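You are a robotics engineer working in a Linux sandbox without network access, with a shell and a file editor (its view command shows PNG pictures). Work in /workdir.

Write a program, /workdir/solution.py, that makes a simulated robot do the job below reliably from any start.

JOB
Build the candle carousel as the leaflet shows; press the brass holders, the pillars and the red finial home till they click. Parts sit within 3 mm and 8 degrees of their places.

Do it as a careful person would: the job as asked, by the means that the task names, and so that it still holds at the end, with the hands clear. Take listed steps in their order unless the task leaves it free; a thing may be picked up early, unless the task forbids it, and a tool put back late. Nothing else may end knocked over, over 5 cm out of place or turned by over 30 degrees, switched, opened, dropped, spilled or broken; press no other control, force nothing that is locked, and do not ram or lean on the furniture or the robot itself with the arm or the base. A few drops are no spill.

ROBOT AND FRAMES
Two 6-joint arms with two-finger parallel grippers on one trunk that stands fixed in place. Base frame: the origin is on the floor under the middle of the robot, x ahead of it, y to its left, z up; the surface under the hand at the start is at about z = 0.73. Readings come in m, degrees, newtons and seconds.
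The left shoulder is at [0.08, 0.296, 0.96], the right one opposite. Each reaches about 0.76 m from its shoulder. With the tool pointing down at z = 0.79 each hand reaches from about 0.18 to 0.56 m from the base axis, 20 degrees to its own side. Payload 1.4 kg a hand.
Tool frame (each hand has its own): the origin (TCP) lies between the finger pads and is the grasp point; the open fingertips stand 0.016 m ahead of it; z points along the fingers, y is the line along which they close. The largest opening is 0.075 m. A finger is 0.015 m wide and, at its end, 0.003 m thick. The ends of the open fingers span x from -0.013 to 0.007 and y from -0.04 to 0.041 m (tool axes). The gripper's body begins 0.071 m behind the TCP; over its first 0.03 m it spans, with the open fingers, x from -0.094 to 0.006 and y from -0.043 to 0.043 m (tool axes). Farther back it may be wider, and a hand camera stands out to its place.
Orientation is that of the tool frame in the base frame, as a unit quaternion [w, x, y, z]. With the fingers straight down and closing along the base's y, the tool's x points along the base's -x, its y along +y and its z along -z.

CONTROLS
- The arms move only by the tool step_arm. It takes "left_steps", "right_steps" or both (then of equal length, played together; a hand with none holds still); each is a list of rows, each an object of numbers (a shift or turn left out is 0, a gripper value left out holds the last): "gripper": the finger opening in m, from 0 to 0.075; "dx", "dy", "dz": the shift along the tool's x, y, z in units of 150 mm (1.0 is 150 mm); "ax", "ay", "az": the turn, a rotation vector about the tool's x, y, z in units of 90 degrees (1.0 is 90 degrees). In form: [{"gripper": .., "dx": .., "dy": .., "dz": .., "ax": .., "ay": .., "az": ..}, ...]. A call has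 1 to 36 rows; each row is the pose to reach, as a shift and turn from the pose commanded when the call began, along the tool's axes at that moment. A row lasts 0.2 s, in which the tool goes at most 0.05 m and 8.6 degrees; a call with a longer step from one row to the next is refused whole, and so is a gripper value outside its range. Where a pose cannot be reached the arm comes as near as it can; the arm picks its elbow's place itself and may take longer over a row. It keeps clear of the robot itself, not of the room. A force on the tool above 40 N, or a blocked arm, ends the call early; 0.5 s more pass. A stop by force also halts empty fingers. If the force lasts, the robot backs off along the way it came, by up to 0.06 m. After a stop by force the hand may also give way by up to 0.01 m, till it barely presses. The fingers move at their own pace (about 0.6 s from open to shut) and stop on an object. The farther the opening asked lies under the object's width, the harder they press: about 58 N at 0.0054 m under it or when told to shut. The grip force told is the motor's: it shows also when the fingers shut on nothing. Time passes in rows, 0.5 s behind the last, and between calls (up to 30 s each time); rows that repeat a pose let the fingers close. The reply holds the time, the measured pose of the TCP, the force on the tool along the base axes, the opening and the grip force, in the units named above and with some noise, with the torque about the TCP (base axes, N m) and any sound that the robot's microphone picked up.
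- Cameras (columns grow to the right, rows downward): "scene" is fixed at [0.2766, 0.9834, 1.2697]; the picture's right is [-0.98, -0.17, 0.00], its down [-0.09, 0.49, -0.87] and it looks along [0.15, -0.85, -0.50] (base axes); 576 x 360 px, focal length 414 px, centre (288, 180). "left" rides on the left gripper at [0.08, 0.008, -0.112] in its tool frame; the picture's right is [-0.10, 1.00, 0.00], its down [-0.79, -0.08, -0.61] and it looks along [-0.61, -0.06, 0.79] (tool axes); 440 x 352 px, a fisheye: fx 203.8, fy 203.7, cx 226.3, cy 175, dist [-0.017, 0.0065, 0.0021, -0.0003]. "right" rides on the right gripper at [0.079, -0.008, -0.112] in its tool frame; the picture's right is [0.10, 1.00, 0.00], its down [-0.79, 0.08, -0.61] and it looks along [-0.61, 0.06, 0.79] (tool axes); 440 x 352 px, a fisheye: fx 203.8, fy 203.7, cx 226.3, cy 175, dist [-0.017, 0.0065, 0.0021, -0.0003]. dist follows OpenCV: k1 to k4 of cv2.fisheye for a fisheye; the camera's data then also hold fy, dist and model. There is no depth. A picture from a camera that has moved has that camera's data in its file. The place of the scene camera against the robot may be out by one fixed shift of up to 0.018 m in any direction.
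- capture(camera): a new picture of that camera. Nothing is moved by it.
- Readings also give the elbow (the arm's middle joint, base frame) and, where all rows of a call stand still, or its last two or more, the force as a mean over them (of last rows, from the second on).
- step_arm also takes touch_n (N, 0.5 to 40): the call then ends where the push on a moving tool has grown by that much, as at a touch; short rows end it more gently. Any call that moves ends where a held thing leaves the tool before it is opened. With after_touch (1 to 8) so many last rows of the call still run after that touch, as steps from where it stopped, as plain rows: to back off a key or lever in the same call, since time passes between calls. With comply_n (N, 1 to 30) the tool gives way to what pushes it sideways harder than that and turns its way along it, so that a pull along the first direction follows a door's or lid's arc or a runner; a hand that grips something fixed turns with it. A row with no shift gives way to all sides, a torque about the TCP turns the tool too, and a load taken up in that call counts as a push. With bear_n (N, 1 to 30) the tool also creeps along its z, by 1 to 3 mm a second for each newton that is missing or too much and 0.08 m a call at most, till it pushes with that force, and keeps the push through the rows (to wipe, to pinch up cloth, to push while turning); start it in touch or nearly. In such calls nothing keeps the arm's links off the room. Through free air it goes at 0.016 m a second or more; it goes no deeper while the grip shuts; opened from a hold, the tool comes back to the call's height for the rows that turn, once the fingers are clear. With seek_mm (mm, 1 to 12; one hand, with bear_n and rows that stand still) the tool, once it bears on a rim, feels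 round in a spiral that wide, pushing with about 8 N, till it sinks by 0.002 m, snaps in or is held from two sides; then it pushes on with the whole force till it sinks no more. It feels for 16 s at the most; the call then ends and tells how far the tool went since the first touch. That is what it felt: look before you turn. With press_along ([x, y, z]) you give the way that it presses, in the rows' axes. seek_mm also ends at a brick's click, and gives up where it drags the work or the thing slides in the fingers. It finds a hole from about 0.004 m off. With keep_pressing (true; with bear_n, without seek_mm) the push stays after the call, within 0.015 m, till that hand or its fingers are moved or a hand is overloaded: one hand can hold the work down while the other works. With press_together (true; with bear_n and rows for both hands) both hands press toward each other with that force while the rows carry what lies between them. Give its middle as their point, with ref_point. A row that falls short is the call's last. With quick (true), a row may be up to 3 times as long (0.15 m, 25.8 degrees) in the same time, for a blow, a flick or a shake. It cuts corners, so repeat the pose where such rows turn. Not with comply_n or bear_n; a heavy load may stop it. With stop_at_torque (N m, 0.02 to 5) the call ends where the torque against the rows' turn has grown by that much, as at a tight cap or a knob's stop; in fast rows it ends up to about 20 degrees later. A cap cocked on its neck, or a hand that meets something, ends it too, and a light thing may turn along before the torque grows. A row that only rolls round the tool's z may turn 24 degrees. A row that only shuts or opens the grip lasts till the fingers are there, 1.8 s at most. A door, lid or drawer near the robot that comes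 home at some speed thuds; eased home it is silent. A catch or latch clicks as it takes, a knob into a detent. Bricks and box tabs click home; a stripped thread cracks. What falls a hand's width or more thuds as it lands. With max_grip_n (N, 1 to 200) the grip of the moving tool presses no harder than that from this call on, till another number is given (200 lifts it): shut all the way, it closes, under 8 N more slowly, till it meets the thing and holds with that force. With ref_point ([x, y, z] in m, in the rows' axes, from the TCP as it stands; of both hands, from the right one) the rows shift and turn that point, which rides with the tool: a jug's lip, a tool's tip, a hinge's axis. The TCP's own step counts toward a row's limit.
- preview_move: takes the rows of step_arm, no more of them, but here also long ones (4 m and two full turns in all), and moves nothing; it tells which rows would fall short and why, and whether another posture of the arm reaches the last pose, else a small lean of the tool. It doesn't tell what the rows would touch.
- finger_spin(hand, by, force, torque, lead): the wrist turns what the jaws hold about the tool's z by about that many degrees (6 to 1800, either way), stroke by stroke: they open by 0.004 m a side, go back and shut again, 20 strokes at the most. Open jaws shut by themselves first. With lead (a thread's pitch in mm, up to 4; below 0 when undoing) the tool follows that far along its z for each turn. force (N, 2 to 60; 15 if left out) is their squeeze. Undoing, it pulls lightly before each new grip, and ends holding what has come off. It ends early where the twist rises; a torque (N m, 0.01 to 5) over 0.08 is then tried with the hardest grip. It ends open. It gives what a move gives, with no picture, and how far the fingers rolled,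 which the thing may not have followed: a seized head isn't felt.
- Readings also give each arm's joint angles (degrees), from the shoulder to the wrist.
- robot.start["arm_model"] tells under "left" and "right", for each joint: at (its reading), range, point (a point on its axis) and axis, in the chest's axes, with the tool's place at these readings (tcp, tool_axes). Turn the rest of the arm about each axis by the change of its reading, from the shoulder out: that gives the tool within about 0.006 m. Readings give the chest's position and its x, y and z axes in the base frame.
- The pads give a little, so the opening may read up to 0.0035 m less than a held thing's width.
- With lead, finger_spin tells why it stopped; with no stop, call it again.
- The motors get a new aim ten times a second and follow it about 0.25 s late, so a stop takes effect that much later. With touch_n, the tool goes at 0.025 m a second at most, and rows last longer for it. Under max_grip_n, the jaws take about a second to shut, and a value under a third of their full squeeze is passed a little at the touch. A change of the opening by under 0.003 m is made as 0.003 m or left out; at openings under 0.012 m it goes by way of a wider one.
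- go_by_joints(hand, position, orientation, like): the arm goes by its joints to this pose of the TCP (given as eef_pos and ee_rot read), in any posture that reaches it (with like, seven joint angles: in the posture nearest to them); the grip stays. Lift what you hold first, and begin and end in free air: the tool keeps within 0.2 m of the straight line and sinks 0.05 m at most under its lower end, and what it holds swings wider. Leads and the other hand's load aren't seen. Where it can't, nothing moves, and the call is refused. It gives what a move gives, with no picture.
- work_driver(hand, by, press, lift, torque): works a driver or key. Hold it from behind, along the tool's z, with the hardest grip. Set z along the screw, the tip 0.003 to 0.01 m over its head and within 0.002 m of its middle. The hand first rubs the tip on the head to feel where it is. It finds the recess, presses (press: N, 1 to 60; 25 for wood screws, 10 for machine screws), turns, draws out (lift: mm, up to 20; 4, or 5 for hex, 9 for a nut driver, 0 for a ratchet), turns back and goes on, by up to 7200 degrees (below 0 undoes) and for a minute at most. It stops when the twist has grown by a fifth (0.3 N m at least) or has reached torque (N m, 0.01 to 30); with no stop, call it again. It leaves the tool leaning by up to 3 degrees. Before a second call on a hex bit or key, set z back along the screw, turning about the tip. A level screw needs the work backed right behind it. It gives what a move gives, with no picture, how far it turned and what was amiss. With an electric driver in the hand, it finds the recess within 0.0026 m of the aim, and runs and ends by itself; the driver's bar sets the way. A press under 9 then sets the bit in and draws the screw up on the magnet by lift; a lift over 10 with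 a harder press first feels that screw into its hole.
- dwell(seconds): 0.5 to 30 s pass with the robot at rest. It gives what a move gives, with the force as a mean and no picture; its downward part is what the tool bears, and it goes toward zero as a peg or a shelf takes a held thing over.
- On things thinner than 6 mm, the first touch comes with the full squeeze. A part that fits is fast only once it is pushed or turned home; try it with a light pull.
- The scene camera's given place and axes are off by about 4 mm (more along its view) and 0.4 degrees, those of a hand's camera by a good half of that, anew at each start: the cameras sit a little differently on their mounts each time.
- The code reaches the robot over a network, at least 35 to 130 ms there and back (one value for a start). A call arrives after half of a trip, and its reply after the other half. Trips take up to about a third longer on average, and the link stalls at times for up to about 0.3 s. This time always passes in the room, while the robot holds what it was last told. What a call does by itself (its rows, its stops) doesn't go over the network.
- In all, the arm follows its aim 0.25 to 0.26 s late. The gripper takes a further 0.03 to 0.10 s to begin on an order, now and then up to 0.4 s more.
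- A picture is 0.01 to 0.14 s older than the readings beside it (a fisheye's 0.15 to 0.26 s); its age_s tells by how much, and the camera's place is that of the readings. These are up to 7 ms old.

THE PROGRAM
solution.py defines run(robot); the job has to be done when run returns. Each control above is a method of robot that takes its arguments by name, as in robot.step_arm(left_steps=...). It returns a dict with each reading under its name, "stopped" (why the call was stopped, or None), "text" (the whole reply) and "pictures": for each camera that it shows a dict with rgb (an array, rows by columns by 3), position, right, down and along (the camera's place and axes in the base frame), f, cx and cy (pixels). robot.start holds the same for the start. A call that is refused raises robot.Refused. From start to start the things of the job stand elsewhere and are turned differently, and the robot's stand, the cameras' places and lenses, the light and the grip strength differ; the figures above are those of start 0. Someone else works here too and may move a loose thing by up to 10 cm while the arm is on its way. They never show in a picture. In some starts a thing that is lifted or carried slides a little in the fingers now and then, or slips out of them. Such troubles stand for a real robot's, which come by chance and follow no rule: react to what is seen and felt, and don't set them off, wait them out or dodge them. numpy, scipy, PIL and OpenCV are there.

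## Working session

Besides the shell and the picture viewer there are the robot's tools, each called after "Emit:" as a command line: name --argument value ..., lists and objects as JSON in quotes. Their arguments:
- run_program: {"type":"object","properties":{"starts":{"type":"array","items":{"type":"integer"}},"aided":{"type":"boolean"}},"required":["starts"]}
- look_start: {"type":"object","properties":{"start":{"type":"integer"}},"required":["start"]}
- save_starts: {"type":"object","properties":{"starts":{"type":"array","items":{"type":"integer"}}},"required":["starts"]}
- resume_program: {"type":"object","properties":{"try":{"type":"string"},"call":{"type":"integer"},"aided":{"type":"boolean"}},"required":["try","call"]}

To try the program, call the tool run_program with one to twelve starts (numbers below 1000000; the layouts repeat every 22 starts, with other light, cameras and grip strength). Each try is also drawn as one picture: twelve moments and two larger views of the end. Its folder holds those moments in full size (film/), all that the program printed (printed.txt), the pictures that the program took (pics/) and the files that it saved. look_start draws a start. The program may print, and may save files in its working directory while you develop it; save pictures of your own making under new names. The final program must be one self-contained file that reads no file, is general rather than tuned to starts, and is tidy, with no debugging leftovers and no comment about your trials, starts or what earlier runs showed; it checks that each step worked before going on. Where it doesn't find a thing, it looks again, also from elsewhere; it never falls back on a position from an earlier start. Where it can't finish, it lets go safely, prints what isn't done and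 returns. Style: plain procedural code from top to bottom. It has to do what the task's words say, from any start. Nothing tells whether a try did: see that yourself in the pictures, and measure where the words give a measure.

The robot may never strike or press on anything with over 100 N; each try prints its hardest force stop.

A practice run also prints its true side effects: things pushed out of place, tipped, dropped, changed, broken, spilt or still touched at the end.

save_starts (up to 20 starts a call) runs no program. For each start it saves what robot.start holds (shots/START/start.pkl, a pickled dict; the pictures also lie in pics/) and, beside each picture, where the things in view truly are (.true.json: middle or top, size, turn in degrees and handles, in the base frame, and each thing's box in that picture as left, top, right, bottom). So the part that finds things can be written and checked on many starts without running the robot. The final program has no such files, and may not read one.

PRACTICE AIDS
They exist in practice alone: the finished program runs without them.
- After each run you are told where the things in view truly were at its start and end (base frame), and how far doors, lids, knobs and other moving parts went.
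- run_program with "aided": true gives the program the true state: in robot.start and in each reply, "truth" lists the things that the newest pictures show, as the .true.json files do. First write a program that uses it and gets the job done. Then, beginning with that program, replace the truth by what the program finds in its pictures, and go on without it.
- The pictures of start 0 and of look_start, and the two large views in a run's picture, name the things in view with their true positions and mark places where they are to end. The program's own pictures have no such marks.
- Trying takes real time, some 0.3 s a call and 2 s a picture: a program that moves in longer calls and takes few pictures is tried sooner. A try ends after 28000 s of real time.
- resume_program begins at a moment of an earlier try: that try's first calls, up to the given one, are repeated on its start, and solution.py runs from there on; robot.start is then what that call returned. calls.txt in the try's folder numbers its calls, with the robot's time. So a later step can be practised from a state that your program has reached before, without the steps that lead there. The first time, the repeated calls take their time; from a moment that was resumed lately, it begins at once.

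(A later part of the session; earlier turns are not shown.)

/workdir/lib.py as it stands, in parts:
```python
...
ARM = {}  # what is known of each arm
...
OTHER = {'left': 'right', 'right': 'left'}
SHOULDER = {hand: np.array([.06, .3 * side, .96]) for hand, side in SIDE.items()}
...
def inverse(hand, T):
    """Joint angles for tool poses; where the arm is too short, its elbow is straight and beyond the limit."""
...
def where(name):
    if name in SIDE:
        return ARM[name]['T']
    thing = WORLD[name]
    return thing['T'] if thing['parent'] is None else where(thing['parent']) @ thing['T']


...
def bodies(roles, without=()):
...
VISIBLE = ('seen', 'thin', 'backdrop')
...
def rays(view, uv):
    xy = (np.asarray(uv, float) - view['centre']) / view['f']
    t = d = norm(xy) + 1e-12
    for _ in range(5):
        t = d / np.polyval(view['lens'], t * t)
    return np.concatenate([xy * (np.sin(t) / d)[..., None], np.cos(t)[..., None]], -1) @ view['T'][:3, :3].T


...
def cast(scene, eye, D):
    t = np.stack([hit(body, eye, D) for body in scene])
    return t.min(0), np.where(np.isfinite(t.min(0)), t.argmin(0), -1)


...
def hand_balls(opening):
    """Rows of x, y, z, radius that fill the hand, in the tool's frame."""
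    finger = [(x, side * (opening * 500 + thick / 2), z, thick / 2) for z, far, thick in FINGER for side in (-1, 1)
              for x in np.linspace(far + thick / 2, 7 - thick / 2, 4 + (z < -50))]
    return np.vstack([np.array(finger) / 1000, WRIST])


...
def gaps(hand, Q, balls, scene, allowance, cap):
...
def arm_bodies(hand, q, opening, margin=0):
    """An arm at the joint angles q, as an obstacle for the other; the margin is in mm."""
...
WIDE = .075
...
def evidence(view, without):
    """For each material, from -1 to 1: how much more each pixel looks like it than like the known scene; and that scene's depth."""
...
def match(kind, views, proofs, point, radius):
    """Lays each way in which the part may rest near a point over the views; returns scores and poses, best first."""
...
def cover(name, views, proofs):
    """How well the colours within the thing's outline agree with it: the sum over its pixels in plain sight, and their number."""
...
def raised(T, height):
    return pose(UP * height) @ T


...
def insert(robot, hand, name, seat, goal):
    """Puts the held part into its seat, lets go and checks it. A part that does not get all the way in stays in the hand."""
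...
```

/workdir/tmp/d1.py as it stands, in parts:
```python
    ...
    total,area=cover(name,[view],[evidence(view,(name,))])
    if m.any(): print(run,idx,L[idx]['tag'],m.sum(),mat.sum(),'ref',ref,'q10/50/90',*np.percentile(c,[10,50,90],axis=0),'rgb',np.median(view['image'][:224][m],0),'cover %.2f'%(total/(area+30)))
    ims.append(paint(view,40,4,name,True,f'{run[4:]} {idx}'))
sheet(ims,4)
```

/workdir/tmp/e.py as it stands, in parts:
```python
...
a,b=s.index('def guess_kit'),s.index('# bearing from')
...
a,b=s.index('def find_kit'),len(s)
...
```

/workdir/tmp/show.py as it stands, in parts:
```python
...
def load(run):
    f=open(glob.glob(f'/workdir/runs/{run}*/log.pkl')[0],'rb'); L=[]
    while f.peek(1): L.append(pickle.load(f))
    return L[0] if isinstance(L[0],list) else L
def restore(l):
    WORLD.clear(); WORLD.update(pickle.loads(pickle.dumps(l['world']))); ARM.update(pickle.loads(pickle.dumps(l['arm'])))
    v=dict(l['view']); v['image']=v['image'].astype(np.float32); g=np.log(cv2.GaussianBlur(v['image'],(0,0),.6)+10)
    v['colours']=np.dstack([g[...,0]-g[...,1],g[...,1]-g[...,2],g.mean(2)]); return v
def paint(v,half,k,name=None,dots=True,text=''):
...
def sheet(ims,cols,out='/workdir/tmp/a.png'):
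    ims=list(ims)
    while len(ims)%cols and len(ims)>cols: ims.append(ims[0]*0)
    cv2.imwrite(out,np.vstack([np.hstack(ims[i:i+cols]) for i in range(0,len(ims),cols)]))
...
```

View /workdir/tmp/a.png

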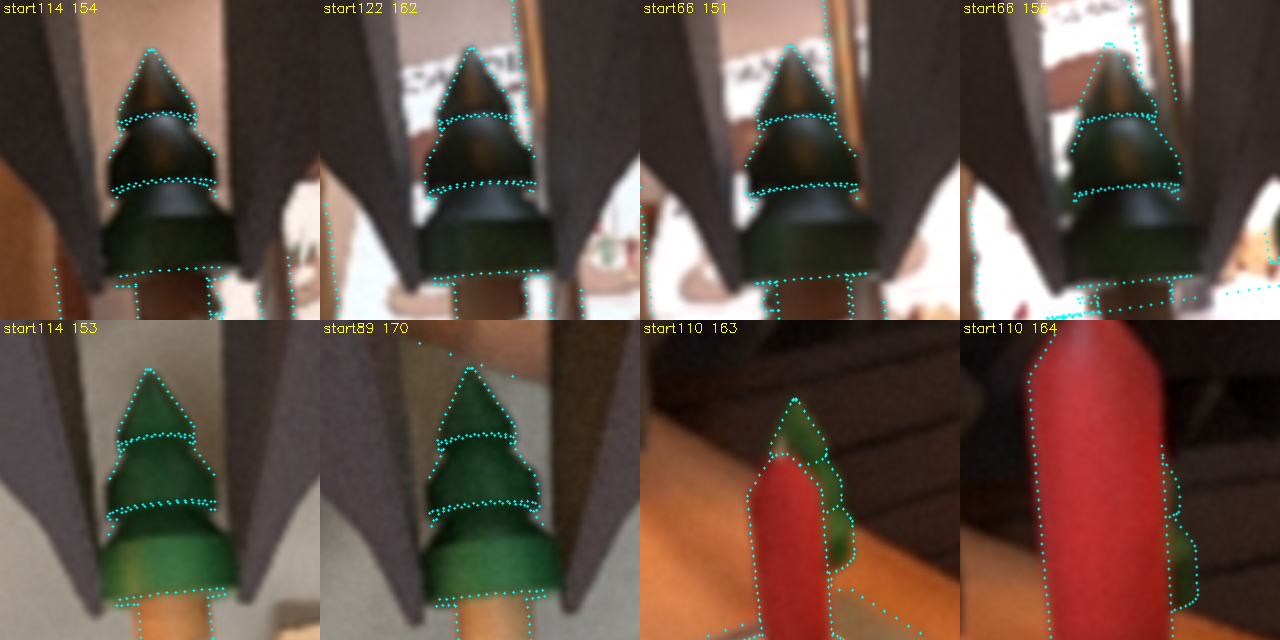

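```bash
cd /workdir && t(){ awk -v a=$2 -v b=$3 '{split($1,x,"/"); if(x[1]+0>=a && x[1]+0<=b) print}' runs/032_start$1/trace.txt | grep -v "audit\|== call\|hardest" | tr -s ' ' | cut -c1-170; echo; }; t 110 1225 1277; t 110 1560 1660; t 122 1130 1215; t 122 1930 2060
```

```text
1225/162 turned -120 miss [-2.7 1.3 -1.5 -0.2 0.6 0. ] F [-3.8 -1.8 0.3]
1232/163 hole at -3
1232/163 FIR fir 2 [16. 27. 27.] cost 1.4
1232/163 plan fir 2 [-176. -398. -0.] t0 h173 cost 1.4 left lean 42/0 at [ 1. 2. 26.]
1242/164 examine fir 2 1 lead 0.63 t1:0.62+0.03
1250/165 at fir 2 share 0.51 cover -0.00 [ 0.3 -0.2 -0.1 0.3 -0.1 0. ] miss [ 4.42 -0.82 -1.88]
1257/165 !! left None ['left hand out of reach, approached as far as the arm can: row 5 (row 5: the arm would meet the other arm; short by 0.007 m and 0.0 degrees)'] F [-
1259/166 examine fir 2 1 lead 0.18 t1:0.18+0.00 t1:0.15+0.00 t0:0.11+0.00 t0:0.07+-0.03
1259/166 examine fir 2 1 lead 0.13 t62:0.49+0.00 t81:0.48+0.00 t101:0.36+0.00 t99:0.35+0.00
1259/166 held fir 2 opening 24.2 share 0.27 moved [-27.1 0.7 -1.1 1.7 -63. 1.6] lean -20/2 at [-3. -1. 24.]
1259/166 carry fir 2 cost 2.2 to seat
1263/166 !! left None ['left hand out of reach, approached as far as the arm can: row 1 (row 1: the arm would meet the other arm; short by 0.004 m and 0.0 degrees)'] F [ 
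1265/166 carry fir 2 cost 2.2 to seat
1266/166 !! left None ['left hand out of reach, approached as far as the arm can: row 1 (row 1: the arm would meet the other arm; short by 0.007 m and 1.0 degrees)'] F [ 
1268/166 carry fir 2 cost 2.2 to seat
1275/168 examine fir 2 2 lead 0.75 t7:0.35+0.80 t9:0.30+0.77 t6:0.30+0.77 t13:0.21+0.83
1275/168 examine fir 2 2 lead 0.37 t59:0.66+0.80 t60:0.66+0.79 t82:0.49+0.59 t36:0.36+0.79
1275/168 measure 0.67 off [ 2.7 -22.6 42.9] tilt [-15.7 47.8] F [ 2. -2. 0.] TT [1.4 1.1] 
1275/168 hold changed lean 41/-0 at [-3. -0. 26.]
1275/168 carry fir 2 cost 1.3 to seat

1560/215 SEATED? candle 2 click False share 0.71 off [-0.2 0. -0. ] tilt [-1.2 0.3]
1560/215 CANDLE candle 3 [-61. -61. 24.] cost 0.6
1560/215 plan candle 3 [-145. -350. 0.] t0 h0 cost 0.6 left lean 28/0 at [-0. 0. 38.]
1580/216 examine candle 3 1 lead 1.25 t0:0.83+0.83
1586/217 look left fit 0.58 innov [ 4.1 -3. 1.2 -0.6 -0.5 0.1] base [ 0. 0. -0.]
1586/217 at candle 3 share 0.83 cover 0.87 [-0.3 -0.5 -0.3 0.2 0.1 -0. ] miss [-0.99 7.32 -0.32]
1591/217 !! left None ['left hand out of reach, approached as far as the arm can: row 2 (row 2: the arm would meet the other arm; short by 0.003 m and 0.0 degrees)'] F [-
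1593/218 examine candle 3 1 lead 1.01 t4:0.64+0.75 t1:0.62+0.75 t1:0.44+0.74 t1:0.38+0.77
1593/218 held candle 3 opening 13.0 share 0.67 moved [-2.5 -0. -0.3 0. -4.3 -0. ] lean 24/0 at [ 1. -0. 38.]
1593/218 carry candle 3 cost 0.5 to seat
1593/218 preview [-27. 25. 102. 35. 17. 53.] 27 left hand would fall short: row 4, 5 (row 4: the arm would meet the other arm; short by 0.003 m and 0.0 degrees; another p
1593/218 preview [-27. 25. 102. 35. 17. 53.] 25 left hand would fall short: row 4 (row 4: the arm would meet the other arm; short by 0.005 m and 0.0 degrees; another post
1593/218 preview [-27. 25. 102. 35. 17. 53.] 27 left hand would fall short: row 4, 5 (row 4: the arm would meet the other arm; short by 0.003 m and 0.0 degrees; another p
1593/218 preview [-27. 25. 102. 35. 17. 53.] 25 left hand would fall short: row 4 (row 4: the arm would meet the other arm; short by 0.005 m and 0.0 degrees; another post
1593/218 preview [-27. 25. 102. 35. 17. 53.] 25 left hand would fall short: row 4 (row 4: the arm would meet the other arm; short by 0.005 m and 0.0 degrees; another post
1593/218 no way for left [0.43 0.11 0.85] leeway 49 gaps [-12.39 21.82]
1593/218 carry candle 3 cost 0.5 to seat
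1593/218 preview [-27. 25. 102. 35. 17. 53.] 27 left hand would fall short: row 4, 5 (row 4: the arm would meet the other arm; short by 0.003 m and 0.0 degrees; another p
1593/218 preview [-27. 25. 102. 35. 17. 53.] 25 left hand would fall short: row 4 (row 4: the arm would meet the other arm; short by 0.005 m and 0.0 degrees; another post
1593/218 preview [-27. 25. 102. 35. 17. 53.] 27 left hand would fall short: row 4, 5 (row 4: the arm would meet the other arm; short by 0.003 m and 0.0 degrees; another p
1593/218 preview [-27. 25. 102. 35. 17. 53.] 25 left hand would fall short: row 4 (row 4: the arm would meet the other arm; short by 0.005 m and 0.0 degrees; another post
1593/218 preview [-27. 25. 102. 35. 17. 53.] 25 left hand would fall short: row 4 (row 4: the arm would meet the other arm; short by 0.005 m and 0.0 degrees; another post
1593/218 no way for left [0.43 0.11 0.85] leeway 49 gaps [-12.39 21.82]
1593/218 carry candle 3 cost 0.5 to seat
1593/218 preview [-27. 25. 102. 35. 17. 53.] 27 left hand would fall short: row 4, 5 (row 4: the arm would meet the other arm; short by 0.003 m and 0.0 degrees; another p
1593/218 preview [-27. 25. 102. 35. 17. 53.] 25 left hand would fall short: row 4 (row 4: the arm would meet the other arm; short by 0.005 m and 0.0 degrees; another post
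1593/218 preview [-27. 25. 102. 35. 17. 53.] 27 left hand would fall short: row 4, 5 (row 4: the arm would meet the other arm; short by 0.003 m and 0.0 degrees; another p
1593/218 preview [-27. 25. 102. 35. 17. 53.] 25 left hand would fall short: row 4 (row 4: the arm would meet the other arm; short by 0.005 m and 0.0 degrees; another post
1593/218 preview [-27. 25. 102. 35. 17. 53.] 25 left hand would fall short: row 4 (row 4: the arm would meet the other arm; short by 0.005 m and 0.0 degrees; another post
1593/218 no way for left [0.43 0.11 0.85] leeway 49 gaps [-12.39 21.82]
1593/218 carry candle 3 cost 0.5 to seat
1593/218 preview [-27. 25. 102. 35. 17. 53.] 27 left hand would fall short: row 4, 5 (row 4: the arm would meet the other arm; short by 0.003 m and 0.0 degrees; another p
1593/218 preview [-27. 25. 102. 35. 17. 53.] 25 left hand would fall short: row 4 (row 4: the arm would meet the other arm; short by 0.005 m and 0.0 degrees; another post
1593/218 preview [-27. 25. 102. 35. 17. 53.] 27 left hand would fall short: row 4, 5 (row 4: the arm would meet the other arm; short by 0.003 m and 0.0 degrees; another p
1593/218 preview [-27. 25. 102. 35. 17. 53.] 25 left hand would fall short: row 4 (row 4: the arm would meet the other arm; short by 0.005 m and 0.0 degrees; another post
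1593/218 preview [-27. 25. 102. 35. 17. 53.] 25 left hand would fall short: row 4 (row 4: the arm would meet the other arm; short by 0.005 m and 0.0 degrees; another post
1593/218 no way for left [0.43 0.11 0.85] leeway 49 gaps [-12.39 21.82]
1593/218 put away candle 3 True
1593/218 preview [-42. 39. 92. 17. -8. -9.] 21 left hand would fall short: row 4 (row 4: the arm would meet the other arm; short by 0.008 m and 0.0 degrees; another postu
1593/218 preview [-42. 39. 92. 17. -8. -9.] 21 left hand would fall short: row 4 (row 4: the arm would meet the other arm; short by 0.008 m and 0.0 degrees; another postu
1593/218 preview [-42. 39. 92. 17. -8. -9.] 21 left hand would fall short: row 4 (row 4: the arm would meet the other arm; short by 0.008 m and 0.0 degrees; another postu
1593/218 preview [-42. 39. 92. 17. -8. -9.] 21 left hand would fall short: row 4 (row 4: the arm would meet the other arm; short by 0.008 m and 0.0 degrees; another postu
1593/218 preview [-42. 39. 92. 17. -8. -9.] 21 left hand would fall short: row 4 (row 4: the arm would meet the other arm; short by 0.008 m and 0.0 degrees; another postu
1593/218 preview [-42. 39. 92. 17. -8. -9.] 19 left hand would fall short: row 4 (row 4: the arm would meet the other arm; short by 0.01 m and 0.0 degrees; another postur
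1593/218 no way for left [ 0.45 -0.01 0.81] leeway 64 gaps [-12.39 26.56]
1609/219 examine candle 3 1 lead 1.18 t2:0.88+0.61 t2:0.85+0.57 t4:0.73+0.57 t8:0.70+0.62
1621/219 laid candle 3 [ 23. 164. 7.] t2 h46
1621/220 examine candle 3 1 lead 0.42 t0:0.85+1.07 t91:0.56+0.82 t89:0.51+0.80
1621/220 CANDLE candle 3 [-61. -61. 24.] cost 0.3
1621/220 plan candle 3 [ 21. 160. -1.] t0 h-174 cost 0.3 left lean 7/0 at [ 0. -0. 48.]
1628/221 examine candle 3 2 lead 1.21 t0:0.84+0.74 t0:0.83+0.75
1633/222 at candle 3 share 0.86 cover 0.89 [ 1.1 -0.2 -0.3 0.2 -0. 0. ] miss [ 1.53 -0.1 -0.59]
1642/223 examine candle 3 1 lead 1.28 t1:0.84+0.89 t2:0.81+0.91 t3:0.76+0.92 t7:0.73+0.80
1642/223 held candle 3 opening 12.6 share 0.81 moved [-2.1 -0.5 0.2 0.4 -0.4 -0.1] lean 7/0 at [-1. 0. 49.]
1642/223 carry candle 3 cost 0.4 to seat
1658/225 examine candle 3 2 lead 1.00 t1:0.66+0.67 t1:0.59+0.68 t1:0.55+0.62 t3:0.51+0.55
1658/225 measure 0.59 off [-1. 5.1 39.7] tilt [-0.3 -0.5] F [-1. 0. 0.] TT 

1135/146 turned 120 miss [-0.5 -0.4 -0.5 1.2 0.3 -0.3] F [-1.3 2. -0.8]
1141/147 look left fit 0.56 innov [-0.9 -0.9 -0.4 -0.4 -0. -0.1] base [ 1.2 0.7 -0.1]
1141/147 hole at -5
1141/147 FIR fir 1 [ 16. -27. 27.] cost 1.6
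1141/147 plan fir 1 [ 16. -279. -1.] t1 h-172 cost 1.6 left lean 42/-0 at [-1. 2. 26.]
1150/148 examine fir 1 4 lead 0.87 t1:0.70+1.39 t0:0.69+1.39 t88:0.26+0.51 t89:0.22+0.48
1158/149 at fir 1 share 0.63 cover 0.49 [-0.1 -0.5 -0. -0.3 0.2 -0. ] miss [-0.3 2.27 0.63]
1167/150 examine fir 1 1 lead 0.82 t1:0.73+0.18 t1:0.68+0.18 t1:0.68+0.18 t1:0.67+0.18
1167/150 held fir 1 opening 24.5 share 0.68 moved [-0.9 -0.3 -1.7 0.8 -0.8 -0.7] lean 40/0 at [-3. -0. 19.]
1167/150 carry fir 1 cost inf to seat
1167/150 put away fir 1 True
1184/151 examine fir 1 1 lead 0.60 t19:0.68+-0.15 t20:0.64+-0.15 t19:0.62+-0.17 t20:0.60+-0.14
1195/151 laid fir 1 [-84. 328. 9.] t19 h51
1195/152 examine fir 1 1 lead -0.15 t19:0.12+-0.54
1195/152 LOST fir 1 [-84. 328. 9.] t19 h51
1204/154 examine fir 1 2 lead 0.57 t102:0.68+0.52 t91:0.53+0.47 t0:0.29+0.17 t90:0.28+0.12
1204/154 hole at -5
1204/154 FIR fir 1 [ 16. -27. 27.] cost 3.9
1204/154 plan fir 1 [-74. 343. 18.] t102 h50 cost 3.9 left lean 105/-0 at [-3. -0. 19.]

1932/268 pushed 5 N reads [-1. -0.3 -2.2] F [ 2. 0. 12.]
1933/270 measure 0.44 off [-0.7 -0.2 0.7] tilt [0.9 0.6] F [-2. 1. -2.] TT [ 0.3 -1.2] 
1940/271 look left fit 0.58 innov [-1.1 -0.1 0.2 0.3 0.3 0.2] base [-0.8 0.9 0.2]
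1940/272 look right fit 0.54 innov [ 0.4 -0. -0.4 0. 0.1 -0. ] base [ 0.8 -0.8 -0.3]
1940/272 SEATED? fan click False share 0.44 off [-0.1 -0.3 0.5] tilt [ 0.1 -0.2]
1940/272 FINIAL finial [ 0 0 177] cost 0.9
1940/272 plan finial [ -19. -201. 0.] t0 h-169 cost 0.9 left lean 21/-0 at [-1. 1. 18.]
1957/273 examine finial 4 lead 0.10 t90:0.56+0.80 t92:0.53+0.79 t113:0.49+0.74 t0:0.50+0.58
1976/274 examine finial 4 lead 0.22 t90:0.61+0.79 t90:0.61+0.79 t88:0.46+0.76 t90:0.48+0.62
1976/274 plan finial [ -29. -206. 10.] t90 h28 cost 12.6 right lean 105/0 at [-3. 0. 8.]
1986/275 examine finial 4 lead 0.26 t91:0.67+0.81 t90:0.66+0.81 t90:0.50+0.64 t0:0.46+0.63
1993/276 at finial share 0.63 cover 0.79 [ 0. 0.3 0.1 -0.1 0.2 0.3] miss [-0.56 -1.02 -1.29]
2000/277 examine finial 1 lead 1.00 t92:0.64+0.72 t91:0.64+0.72 t90:0.61+0.72 t92:0.59+0.70
2000/277 held finial opening 18.7 share 0.62 moved [-1.2 0.2 0.6 -0.1 0.5 0. ] lean 106/-0 at [-3. -0. 6.]
2000/277 carry finial cost inf to seat
2000/277 put away finial True
2010/278 examine finial 1 lead 1.07 t90:0.69+0.75 t88:0.68+0.74 t91:0.68+0.74 t90:0.67+0.74
2021/278 laid finial [-157. -99. 10.] t90 h-3
2021/279 examine finial 1 lead 0.03 t91:0.73+0.87 t0:0.72+0.84 t115:0.67+0.83 t90:0.59+0.75
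2021/279 FINIAL finial [ 0 0 177] cost 6.7
2021/279 plan finial [-158. -98. 9.] t91 h-2 cost 6.7 right lean 112/0 at [-3. 0. 8.]
2030/280 examine finial 1 lead 0.12 t91:0.77+0.88 t0:0.67+0.83 t114:0.64+0.83 t90:0.63+0.79
2046/281 examine finial 2 lead 0.38 t91:0.77+0.84 t91:0.76+0.84 t90:0.72+0.83 t113:0.45+0.73
2046/281 plan finial [-159. -98. 10.] t91 h-2 cost 6.0 right lean 112/-0 at [-3. 0. 8.]
```

```bash
cd /workdir && for f in runs/03[12]_*/trace.txt; do case $f in *start121*) continue;; esac; grep -B3 -A5 'LOST' $f | grep -v "audit\|== call\|hardest\|look " | tr -s ' ' | cut -c1-140 | sed "s|^|${f:5:12} |"; done | head -150
```

```text
031_start101 1601/212 FAN fan [ 0 0 146] cost 0.5
031_start101 1601/212 plan fan [ 46. 351. 0.] t0 h176 cost 0.5 left lean 28/0 at [-0. 0. 27.]
031_start101 1621/213 LOST fan [ 46. 351. 0.] t0 h176
031_start101 1629/215 examine fan 2 lead 0.75 t0:0.46+0.58
031_start101 1629/215 FAN fan [ 0 0 146] cost 0.6
031_start101 1629/215 plan fan [ 46. 351. -0.] t0 h-149 cost 0.6 left lean 28/0 at [ 0. -0. 27.]
031_start101 1635/216 examine fan 3 lead 0.71 t0:0.45+0.51 t0:0.45+0.51
031_start102  503/62 carry holder 3 cost 2.0 to rest
031_start102  509/63 examine holder 3 1 lead 0.84 t41:0.82+0.04 t40:0.76+0.03 t42:0.70+0.06 t37:0.53+0.07
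031_start102  519/63 laid holder 3 [-146. 42. 4.] t42 h87
031_start102  519/64 LOST holder 3 [-146. 42. 4.] t42 h87
031_start102  537/66 examine holder 3 2 lead 0.11 t42:0.81+0.39 t106:0.69+0.40 t180:0.67+0.39 t106:0.63+0.42
031_start102  537/66 HOLDER holder 3 [-61. 61. 12.] cost 0.4
031_start102  537/66 plan holder 3 [-147. 41. 2.] t42 h75 cost 0.4 left lean 0/0 at [-0. 0. 27.]
031_start102  546/67 examine holder 3 3 lead 0.17 t42:0.79+0.59 t41:0.76+0.59 t105:0.62+0.57 t105:0.55+0.57
031_start104 1563/206 FAN fan [ 0 0 146] cost 0.4
031_start104 1563/206 plan fan [ 35. 270. 0.] t0 h82 cost 0.4 left lean 21/0 at [-0. 0. 27.]
031_start104 1587/207 LOST fan [ 35. 270. 0.] t0 h82
031_start104 1596/209 examine fan 2 lead 0.86 t0:0.51+0.71
031_start104 1596/209 FAN fan [ 0 0 146] cost 0.4
031_start104 1596/209 plan fan [-18. 305. 0.] t0 h21 cost 0.4 left lean 21/-0 at [ 0. -0. 27.]
031_start104 1604/210 examine fan 3 lead 0.79 t0:0.49+0.60 t0:0.49+0.60
031_start106  386/45 examine holder 3 2 lead 0.25 t107:0.63+0.57 t107:0.63+0.57 t106:0.43+0.46 t105:0.36+0.45
031_start106  392/46 at holder 3 share 0.71 cover 0.74 [ 0.1 -0.2 -0. -1.5 0.4 -0.1] miss [ 1.44 2.07 -0.15]
031_start106  396/46 MISSED holder 3 0.0
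031_start106  398/46 LOST holder 3 [-160. 55. 19.] t108 h76
031_start106  409/48 examine holder 3 2 lead 0.00 t106:0.54+0.32 t180:0.61+0.19 t42:0.58+0.24 t107:0.49+0.31
031_start106  409/48 HOLDER holder 3 [-61. -61. 12.] cost 3.2
031_start106  409/48 plan holder 3 [-152. -8. 18.] t106 h91 cost 3.2 left lean 91/0 at [-3. 0. 24.]
031_start106  426/49 examine holder 3 3 lead 0.15 t40:0.68+0.39 t106:0.53+0.40 t180:0.50+0.39 t107:0.47+0.44
031_start109 1480/209 FAN fan [ 0 0 146] cost 0.4
031_start109 1480/209 plan fan [ 36. 271. -0.] t0 h78 cost 0.4 left lean 21/-0 at [-0. 0. 27.]
031_start109 1502/210 LOST fan [ 36. 271. -0.] t0 h78
031_start109 1511/212 examine fan 2 lead 0.92 t0:0.57+0.69
031_start109 1511/212 FAN fan [ 0 0 146] cost 0.4
031_start109 1511/212 plan fan [ 12. 218. -1.] t0 h62 cost 0.4 left lean 21/0 at [ 0. 0. 27.]
031_start109 1518/213 examine fan 3 lead 0.92 t0:0.57+0.71 t0:0.57+0.71
031_start89/  934/142 hole at 2
031_start89/  934/142 FIR fir 1 [ 16. -27. 27.] cost 2.2
031_start89/  934/142 plan fir 1 [-154. -409. -12.] t0 h-169 cost 2.2 right lean 42/-0 at [-2. -1. 26.]
031_start89/  947/143 LOST fir 1 [-154. -409. -12.] t0 h-169
031_start89/  959/145 examine fir 1 2 lead 0.54 t0:0.62+0.27 t90:0.22+0.00 t90:0.20+0.02
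031_start89/  959/145 hole at 2
031_start89/  959/145 FIR fir 1 [ 16. -27. 27.] cost 2.3
031_start89/  959/145 plan fir 1 [-155. -410. -12.] t0 h-148 cost 2.3 right lean 42/0 at [-2. 1. 26.]
031_start90/ 1700/222 FINIAL finial [ 0 0 177] cost 5.0
031_start90/ 1700/222 plan finial [-194. -325. 10.] t90 h28 cost 5.0 right lean 91/-0 at [-3. -0. 9.]
031_start90/ 1721/223 examine finial 4 lead 0.00 t91:0.50+0.75 t0:0.53+0.68 t91:0.49+0.75 t113:0.39+0.69
031_start90/ 1729/224 LOST finial [-193. -327. 9.] t91 h27
031_start90/ 1741/226 examine finial 2 lead 0.01 t0:0.59+0.65 t114:0.55+0.71 t90:0.50+0.73 t90:0.33+0.63
031_start90/ 1741/226 FINIAL finial [ 0 0 177] cost 1.5
031_start90/ 1741/226 plan finial [-185. -323. -0.] t0 h12 cost 1.5 left lean 42/-0 at [-1. 2. 17.]
031_start90/ 1761/227 examine finial 3 lead 0.22 t90:0.53+0.72 t92:0.50+0.73 t0:0.43+0.49 t0:0.39+0.48
031_start94/  349/43 !! left stopped in row 13 (left hand): the held thing left the tool; the commanded pose is now the measured one ['stopped in row 13 
031_start94/  353/44 held holder 3 opening 0.0 share 1.00 moved [ 0. -0. 0. -0. 0. -0.] lean -1/-0 at [ 0. -0. 28.]
031_start94/  353/44 put away holder 3 False
031_start94/  353/44 LOST holder 3 [-93. 268. 38.] t1 h178
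031_start94/  362/46 examine holder 3 2 lead 0.07 t107:0.57+0.36 t180:0.53+0.30 t42:0.48+0.30 t42:0.44+0.35
031_start94/  362/46 HOLDER holder 3 [-61. -61. 12.] cost 2.5
031_start94/  362/46 plan holder 3 [-102. 268. 18.] t107 h61 cost 2.5 left lean 84/0 at [-3. 0. 24.]
031_start94/  378/47 examine holder 3 3 lead 0.17 t42:0.71+0.47 t105:0.54+0.45 t180:0.51+0.47 t105:0.47+0.46
031_start94/ --
031_start94/  614/80 TURNTABLE turntable [0 0 6] cost 1.5
031_start94/  614/80 plan turntable [ 26. -331. 2.] t1 h32 cost 1.5 right lean 35/-0 at [ -0. 0. 130.]
031_start94/  623/81 LOST turntable [ 26. -331. 2.] t1 h32
031_start94/  696/91 examine turntable 3 lead 0.38 t0:0.57+0.24 t12:0.35+0.20 t114:0.27+0.08 t115:0.24+0.06
031_start94/  696/91 TURNTABLE turntable [0 0 6] cost 1.5
031_start94/  696/91 plan turntable [ 27. -330. -0.] t0 h-78 cost 1.5 right lean 35/0 at [ -0. 0. 130.]
031_start94/  710/92 examine turntable 4 lead 0.54 t0:0.61+0.35 t0:0.61+0.35 t25:0.20+0.20 t43:0.23+0.04
031_start94/ --
031_start94/ 1579/200 !! left stopped in row 8 (left hand): the held thing left the tool; the commanded pose is now the measured one ['stopped in row 8 (
031_start94/ 1582/201 held crossbar opening 0.0 share 0.84 moved [-0. -0. -0. -0. 0. -0.] lean 16/-0 at [-0. 27. 12.]
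031_start94/ 1582/201 put away crossbar False
031_start94/ 1582/201 LOST crossbar [-137. -50. 22.] t0 h-78
031_start94/ 1593/203 examine crossbar 2 lead -0.41 t0:0.05+-0.92
031_start94/ 1622/207 examine crossbar 3 lead -0.42 t0:0.05+-0.94
031_start94/ 1655/211 examine crossbar 3 lead 0.75 t1:0.69+0.14
031_start94/ 1655/211 CROSSBAR crossbar [ 0 0 135] cost 4.3
031_start95/  169/18 examine holder 0 4 lead 0.09 t0:0.51+0.52 t0:0.51+0.52 t106:0.48+0.38 t103:0.32+0.48
031_start95/  176/19 examine holder 0 4 lead 0.23 t1:0.55+0.52 t1:0.54+0.52 t106:0.37+0.40 t41:0.30+0.44
031_start95/  176/19 plan holder 0 [-161. 119. 0.] t1 h-120 cost 0.6 left lean 21/-0 at [ 0. 1. 27.]
031_start95/  184/20 LOST holder 0 [-161. 119. 0.] t1 h-120
031_start95/  195/22 examine holder 0 2 lead 0.03 t105:0.41+0.23 t105:0.40+0.20 t42:0.39+0.11 t180:0.32+0.02
031_start95/  195/22 HOLDER holder 0 [ 61. -61. 12.] cost 3.0
031_start95/  195/22 plan holder 0 [-122. 61. 18.] t105 h119 cost 3.0 left lean -77/0 at [-3. -0. 25.]
031_start95/  210/23 examine holder 0 3 lead 0.12 t105:0.49+0.41 t105:0.49+0.41 t104:0.42+0.32 t105:0.38+0.28
032_start114 1330/159 laid fir 0 [-93. 532. 50.] t121 h-16
032_start114 1330/160 examine fir 0 1 lead -0.48 t121:0.01+-0.97
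032_start114 1330/160 LOST fir 0 [-93. 532. 50.] t121 h-16
032_start122 1184/151 examine fir 1 1 lead 0.60 t19:0.68+-0.15 t20:0.64+-0.15 t19:0.62+-0.17 t20:0.60+-0.14
032_start122 1195/151 laid fir 1 [-84. 328. 9.] t19 h51
032_start122 1195/152 examine fir 1 1 lead -0.15 t19:0.12+-0.54
032_start122 1195/152 LOST fir 1 [-84. 328. 9.] t19 h51
032_start122 1204/154 examine fir 1 2 lead 0.57 t102:0.68+0.52 t91:0.53+0.47 t0:0.29+0.17 t90:0.28+0.12
032_start122 1204/154 hole at -5
032_start122 1204/154 FIR fir 1 [ 16. -27. 27.] cost 3.9
032_start122 1204/154 plan fir 1 [-74. 343. 18.] t102 h50 cost 3.9 left lean 105/-0 at [-3. -0. 19.]
032_start126  42/4 HOLDER holder 3 [61. 61. 12.] cost 0.3
032_start126  42/4 plan holder 3 [-163. -50. 0.] t0 h-168 cost 0.3 left lean 0/-0 at [-0. -0. 27.]
032_start126  76/5 examine holder 3 1 lead -0.41 t0:0.00+-0.82
032_start126  76/5 LOST holder 3 [-163. -50. 0.] t0 h-168
032_start126  87/7 examine holder 3 2 lead 0.19 t105:0.66+0.36 t105:0.48+0.34 t42:0.45+0.22 t43:0.40+0.24
032_start126  87/7 HOLDER holder 2 [61. 61. 12.] cost 0.3
032_start126  87/7 plan holder 2 [-139. 393. 0.] t0 h69 cost 0.3 left lean 0/0 at [ 0. -0. 27.]
032_start126  98/8 examine holder 2 4 lead 0.11 t0:0.61+0.78 t0:0.60+0.78 t180:0.53+0.73 t106:0.49+0.69
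032_start127 1718/241 FAN fan [ 0 0 146] cost 0.5
032_start127 1718/241 plan fan [ 50. 346. 0.] t0 h159 cost 0.5 left lean 28/0 at [-0. -0. 27.]
032_start127 1736/242 examine fan 1 lead -0.18 t0:0.08+-0.51
032_start127 1736/242 LOST fan [ 50. 346. 0.] t0 h159
032_start127 1745/244 examine fan 2 lead 0.86 t0:0.50+0.71
032_start127 1745/244 FAN fan [ 0 0 146] cost 0.5
032_start127 1745/244 plan fan [ 28. 290. -1.] t0 h90 cost 0.5 left lean 28/0 at [ 0. 0. 27.]
032_start127 1752/245 examine fan 3 lead 0.82 t0:0.51+0.61 t0:0.51+0.61
032_start129  85/7 carry holder 0 cost 1.2 to seat
032_start129  91/7 !! left stopped in row 11 (left hand): the held thing left the tool; the commanded pose is now the measured one ['stopped in row 11 (l
032_start129  94/7 put away holder 0 False
032_start129  94/7 LOST holder 0 [-44. 307. 73.] t0 h138
032_start129  102/9 examine holder 0 2 lead 0.02 t105:0.57+0.28 t180:0.55+0.28 t106:0.51+0.32 t42:0.46+0.31
032_start129  102/9 HOLDER holder 0 [61. 61. 12.] cost 3.1
032_start129  102/9 plan holder 0 [-99. 322. 18.] t105 h17 cost 3.1 left lean 105/0 at [-3. -0. 23.]
032_start129  116/10 examine holder 0 1 lead 0.51 t106:0.44+0.15
032_start129  116/10 LOST holder 0 [-99. 322. 18.] t105 h17
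032_start129  126/12 examine holder 0 2 lead 0.07 t42:0.66+0.25 t180:0.59+0.26 t105:0.58+0.25 t106:0.57+0.24
032_start129  126/12 HOLDER holder 0 [61. 61. 12.] cost 3.1
032_start129  126/12 plan holder 0 [-74. 328. 2.] t42 h-163 cost 3.1 left lean -35/0 at [-1. -1. 26.]
032_start129  144/13 examine holder 0 3 lead 0.11 t41:0.59+0.41 t41:0.58+0.41 t105:0.49+0.39 t106:0.47+0.39
032_start129 --
032_start129  634/73 HOLDER holder 2 [-61. -61. 12.] cost 0.7
032_start129  634/73 plan holder 2 [-109. 115. 2.] t43 h180 cost 0.7 right lean 21/-0 at [ 1. 0. 27.]
032_start129  651/74 examine holder 2 1 lead 0.46 t43:0.40+0.12
032_start129  651/74 LOST holder 2 [-109. 115. 2.] t43 h180
032_start129  670/76 examine holder 2 2 lead 0.01 t105:0.59+0.26 t41:0.58+0.25 t180:0.51+0.24 t106:0.45+0.29
032_start129  670/76 HOLDER holder 2 [-61. -61. 12.] cost 2.9
032_start129  670/76 plan holder 2 [-135. 115. 18.] t105 h-2 cost 2.9 left lean 105/-0 at [-3. -0. 23.]
032_start129  684/77 examine holder 2 1 lead 0.57 t106:0.47+0.21
032_start129 --
032_start129  705/80 examine holder 2 1 lead 0.52 t45:0.52+0.00 t44:0.48+0.00 t40:0.48+0.00 t41:0.44+0.00
032_start129  717/80 laid holder 2 [-158. 104. 4.] t42 h34
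032_start129  717/81 examine holder 2 1 lead 0.53 t44:0.51+0.04
032_start129  717/81 LOST holder 2 [-158. 104. 4.] t42 h34
032_start129  729/83 examine holder 2 2 lead 0.14 t106:0.57+0.44 t105:0.46+0.38 t43:0.46+0.28 t43:0.41+0.26
032_start129  729/83 HOLDER holder 2 [-61. -61. 12.] cost 2.7
032_start129  729/83 plan holder 2 [-142. 125. 18.] t106 h-128 cost 2.7 left lean 84/-0 at [-3. -0. 24.]
032_start129  747/84 examine holder 2 3 lead 0.24 t107:0.66+0.46 t106:0.66+0.46 t105:0.47+0.35 t104:0.43+0.38
```

```bash
cd /workdir && cat > tmp/d2.py <<'E'
import sys; sys.path.insert(0,'tmp')
from show import *
np.set_printoptions(precision=2,suppress=True,linewidth=200)
ims=[]
for a in sys.argv[1:]:
    run,idx,name=a.split(':'); idx=int(idx); name=name.replace('_',' ')
    L=load(run); view=restore(L[idx])
    parts=[b for b in bodies(VISIBLE) if b['names'][0]==name]
    y,x=np.mgrid[:224,:440]; uv=np.column_stack([x.ravel(),y.ravel()])
    t,index=cast(parts,view['T'][:3,3],rays(view,uv)); m=cv2.erode(np.uint8(index==0).reshape(224,440),np.ones((3,3)))>0; m&=view['mask'][:224]>0
    scene=bodies(VISIBLE,(name,)); d,ix=cast(scene,view['T'][:3,3],rays(view,uv)); mat=(np.array([b['colour']=='mat' for b in scene]+[False])[ix]).reshape(224,440)&(view['mask'][:224]>0)
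    ref=np.median(view['colours'][:224][mat],0) if mat.any() else np.median(view['colours'][:224].reshape(-1,3),0)
    c=view['colours'][:224][m]-ref
    ev=evidence(view,(name,)); total,area=cover(name,[view],[ev])
    if m.any(): print(a,m.sum(),mat.sum(),'ref',ref,'q10/50/90',*np.percentile(c,[10,50,90],axis=0),'cover %.2f'%(total/(area+30)))
    ims.append(paint(view,40,4,name,True,f'{run[4:]} {idx}'))
    e=ev[0][parts[0]['colour']]; im=np.zeros_like(view['image']); im[:224,:,1]=np.maximum(e,0)*255; im[:224,:,0]=np.maximum(-e,0)*160
    ims.append(paint(dict(view,image=im),40,4,name,True,''))
sheet(ims,4)
E
python tmp/d2.py 032_start129:9:holder_0 032_start129:73:holder_2 032_start129:80:holder_2 032_start121:98:turntable 031_start94:80:turntable 031_start102:63:holder_3
```

```text
032_start129:9:holder_0 718 35043 ref [0.07 0.08 5.11] q10/50/90 [ 0.32  0.6  -1.26] [ 0.54  1.15 -0.71] [ 0.7   1.88 -0.17] cover 0.11
032_start129:73:holder_2 663 10962 ref [0.18 0.16 4.13] q10/50/90 [-0.1   0.01 -0.69] [0.13 0.49 0.03] [0.35 0.82 1.15] cover 0.10
032_start129:80:holder_2 729 8335 ref [0.2  0.18 4.39] q10/50/90 [ 0.08  0.22 -1.35] [ 0.23  0.54 -0.25] [0.43 0.89 0.44] cover 0.05
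032_start121:98:turntable 3954 6330 ref [0.08 0.08 5.12] q10/50/90 [-0.08 -0.07  0.12] [0.05 0.01 0.3 ] [0.16 0.12 0.45] cover 0.10
031_start94:80:turntable 3633 17473 ref [0.03 0.04 5.11] q10/50/90 [-0.04 -0.04  0.26] [-0.03 -0.03  0.35] [ 0.01 -0.02  0.36] cover 0.09
031_start102:63:holder_3 568 19649 ref [0.1  0.1  4.99] q10/50/90 [-0.47  0.42 -1.14] [-0.39  0.59 -1.03] [-0.26  0.8  -0.83] cover -0.41
```

View /workdir/tmp/a.png

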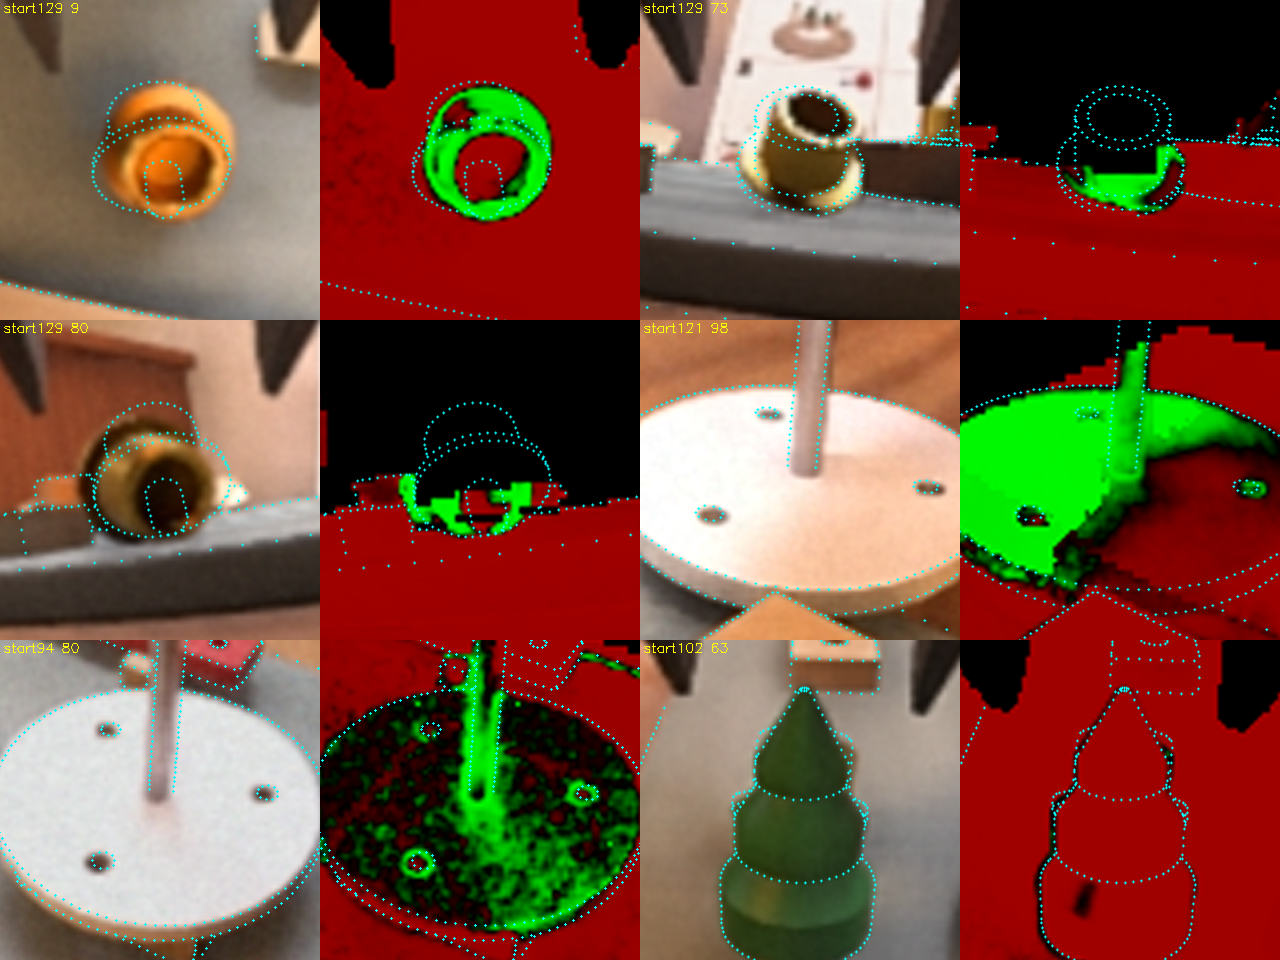

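```bash
cd /workdir && cat tmp/near.py | head -40; grep -l "!!.*other arm" runs/03[012]_*/trace.txt; cat > tmp/d3.py <<'E'
import sys; sys.path.insert(0,'tmp')
from show import *
import re
np.set_printoptions(precision=2,suppress=True,linewidth=200)
for f in sorted(glob.glob('runs/03[12]_*/trace.txt')):
    run=f.split('/')[1]; lines=open(f).read().splitlines(); L=None
    for k,l in enumerate(lines):
        m=re.match(r'\s*(\d+)/(\d+)\s+held (\w+(?: \d)?) ',l)
        if m:
            L=L or load(run); e=L[int(m[2])-1]; restore(e); hand=e['tag']; o=OTHER[hand]
            T=where(hand); 
            if abs(T[1,3]-SHOULDER[hand][1])<.3: continue
            g=gaps(hand,inverse(hand,np.array([T,raised(T,.03)])),hand_balls(.03),arm_bodies(o,ARM[o]['true'],WIDE),0,.2)
            ev=any('other arm' in x and '!!' in x for x in lines[max(k-4,0):k+4])
            if g.min()<.075 or ev: print(run,m[1],m[3],hand,(g*1000).round(),T[:3,3],where(o)[:3,3],'GUARD' if ev else '')
E
python tmp/d3.py
```

```text
"near.py RUN t0 t1 logidx: nearest obstacles to the arm's rear balls during moves"
import sys,pickle,glob; sys.path.insert(0,'/workdir/tmp')
from show import *
np.set_printoptions(precision=3,suppress=True,linewidth=200)
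run,t0,t1,idx=sys.argv[1],float(sys.argv[2]),float(sys.argv[3]),int(sys.argv[4])
L=load(run); M=pickle.load(open(glob.glob(f'/workdir/runs/{run}*/moves.pkl')[0],'rb')); restore(L[idx])
print('kit',where('kit')[:3,3])
for m in M:
    if t0<=m['t']<=t1:
        h=m['hand']; off=ARM[h]['true']-ARM[h]['q']; sc=obstacles(h); best=[]
        for i,q in enumerate(np.vstack([m['Q'],m['q1']])):
            X,r=arm_balls(h,q+off,WRIST); d=np.array([distance(b,X)-r for b in sc])[:,20:]; a,b=np.unravel_index(d.argmin(),d.shape)
            best.append((d.min()*1000,i,sc[a].get('names',['robot'])[0],sc[a]['colour'],a,b+20,X[b+20]))
        print('%.0f'%m['t'],h,m['tags'][:3],np.degrees(m['q1']).round(),len(m['Q']),min(best,key=lambda x:x[0]),'end',best[-1][0].round(),best[-1][2:])
runs/030_start66/trace.txt
runs/030_start70/trace.txt
runs/030_start77/trace.txt
runs/030_start78/trace.txt
runs/030_start82/trace.txt
runs/030_start87/trace.txt
runs/032_start110/trace.txt
031_start101 467 holder 2 right [44. 23.] [0.37 0.13 0.8 ] [0.25 0.33 0.99] 
031_start101 864 fir 2 left [73. 70.] [ 0.35 -0.06  0.81] [ 0.25 -0.23  0.99] 
031_start101 1273 candle 1 left [16. 16.] [ 0.39 -0.15  0.83] [ 0.25 -0.23  0.99] 
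031_start102 115 holder 0 right [72. 69.] [0.35 0.16 0.81] [0.25 0.33 0.98] 
031_start102 503 holder 3 right [ 5. -3.] [0.34 0.17 0.8 ] [0.25 0.33 0.99] 
031_start102 1911 finial right [14.  3.] [0.34 0.13 0.8 ] [0.25 0.33 0.98] 
031_start104 1075 fir 2 left [61. 46.] [ 0.28 -0.16  0.81] [ 0.26 -0.3   0.98] 
031_start104 1305 candle 2 left [47. 40.] [ 0.33 -0.11  0.84] [ 0.26 -0.3   0.98] 
031_start108 85 holder 2 right [58. 55.] [0.36 0.19 0.81] [0.25 0.33 0.98] 
031_start108 835 fir 2 left [26. 19.] [ 0.34 -0.07  0.8 ] [ 0.25 -0.23  0.98] 
031_start108 1124 candle 0 left [43. 26.] [ 0.4  -0.1   0.83] [ 0.25 -0.23  0.99] 
031_start109 1054 candle 0 left [30. 28.] [ 0.34 -0.11  0.82] [ 0.26 -0.3   0.99] 
031_start109 1121 candle 1 left [72. 64.] [ 0.34 -0.17  0.83] [ 0.26 -0.33  0.99] 
031_start89 838 fir 0 left [75. 52.] [ 0.38 -0.02  0.81] [ 0.25 -0.23  0.99] 
031_start89 1439 candle 1 left [20. 20.] [ 0.38 -0.15  0.83] [ 0.25 -0.23  0.99] 
031_start90 90 holder 2 right [65. 60.] [0.37 0.19 0.81] [0.25 0.33 0.98] 
031_start90 409 holder 3 right [45. 39.] [0.35 0.1  0.8 ] [0.25 0.33 0.99] 
031_start90 1094 fir 2 left [76. 63.] [ 0.32 -0.18  0.79] [ 0.25 -0.33  0.99] 
031_start93 822 fir 0 left [66. 62.] [ 0.42 -0.03  0.81] [ 0.25 -0.23  0.99] 
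031_start93 1356 candle 1 left [28. 26.] [ 0.43 -0.2   0.83] [ 0.25 -0.23  0.99] 
031_start94 1329 candle 1 left [43. 43.] [ 0.31 -0.16  0.83] [ 0.25 -0.33  0.99] 
031_start95 1424 candle 1 left [58. 58.] [ 0.28 -0.14  0.83] [ 0.26 -0.33  0.99] 
031_start98 167 holder 1 left [48. 46.] [ 0.38 -0.06  0.81] [ 0.24 -0.23  0.98] 
031_start98 1281 candle 0 left [12. 12.] [ 0.39 -0.16  0.83] [ 0.24 -0.23  0.98] 
032_start110 1259 fir 2 left [31.  8.] [ 0.31 -0.22  0.78] [ 0.25 -0.3   0.98] GUARD
032_start110 1515 candle 2 left [38. 32.] [ 0.34 -0.12  0.84] [ 0.25 -0.3   0.99] 
032_start110 1593 candle 3 left [33. 12.] [ 0.34 -0.18  0.79] [ 0.26 -0.3   0.99] GUARD
032_start113 1293 fir 2 left [14.  7.] [ 0.39 -0.14  0.81] [ 0.24 -0.23  0.99] 
032_start113 1523 candle 2 left [19.  8.] [ 0.43 -0.2   0.83] [ 0.25 -0.23  0.99] 
032_start114 631 pillar 1 left [70. 65.] [ 0.44 -0.08  0.85] [ 0.25 -0.23  0.99] 
032_start114 1003 fir 2 left [15.  7.] [ 0.31 -0.12  0.81] [ 0.25 -0.23  0.99] 
032_start115 776 fir 0 left [65. 61.] [ 0.42 -0.03  0.81] [ 0.25 -0.23  0.99] 
032_start115 1287 candle 1 left [18.  7.] [ 0.43 -0.19  0.82] [ 0.25 -0.23  0.99] 
032_start119 1216 fir 1 left [53. 53.] [ 0.44 -0.18  0.81] [ 0.25 -0.23  0.98] 
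032_start119 1357 fir 2 left [11.  6.] [ 0.31 -0.12  0.81] [ 0.25 -0.23  0.98] 
032_start119 1517 candle 1 left [31. 31.] [ 0.35 -0.06  0.82] [ 0.25 -0.23  0.98] 
032_start119 1612 candle 2 left [14. -0.] [ 0.35 -0.12  0.83] [ 0.25 -0.23  0.98] 
032_start119 1692 candle 3 left [8. 8.] [ 0.36 -0.18  0.83] [ 0.25 -0.23  0.99] 
032_start122 1550 candle 1 left [53. 41.] [ 0.38 -0.06  0.83] [ 0.25 -0.23  0.98] 
032_start122 1627 candle 3 left [ 9. 10.] [ 0.38 -0.18  0.83] [ 0.25 -0.23  0.99] 
032_start125 1368 candle 0 left [55. 52.] [ 0.38 -0.06  0.83] [ 0.25 -0.23  0.99] 
032_start125 1448 candle 1 left [12. -2.] [ 0.38 -0.12  0.83] [ 0.25 -0.23  0.98] 
032_start125 1517 candle 2 left [ 8. -4.] [ 0.39 -0.18  0.83] [ 0.25 -0.23  0.99] 
032_start126 1239 fir 2 left [57. 42.] [ 0.27 -0.16  0.81] [ 0.26 -0.3   0.99] 
032_start126 1596 candle 2 left [44. 38.] [ 0.32 -0.11  0.84] [ 0.26 -0.3   0.98] 
032_start127 1395 candle 0 left [74. 71.] [ 0.39 -0.04  0.84] [ 0.25 -0.23  0.99] 
032_start127 1468 candle 1 left [32. 18.] [ 0.39 -0.1   0.83] [ 0.25 -0.23  0.99] 
032_start129 313 holder 3 right [24. 18.] [0.36 0.17 0.79] [0.26 0.33 0.99] 
032_start129 1440 fir 1 left [37. 37.] [ 0.48 -0.2   0.81] [ 0.24 -0.23  0.99] 
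032_start129 1505 candle 0 left [67. 59.] [ 0.44 -0.17  0.83] [ 0.25 -0.23  0.99] 
```

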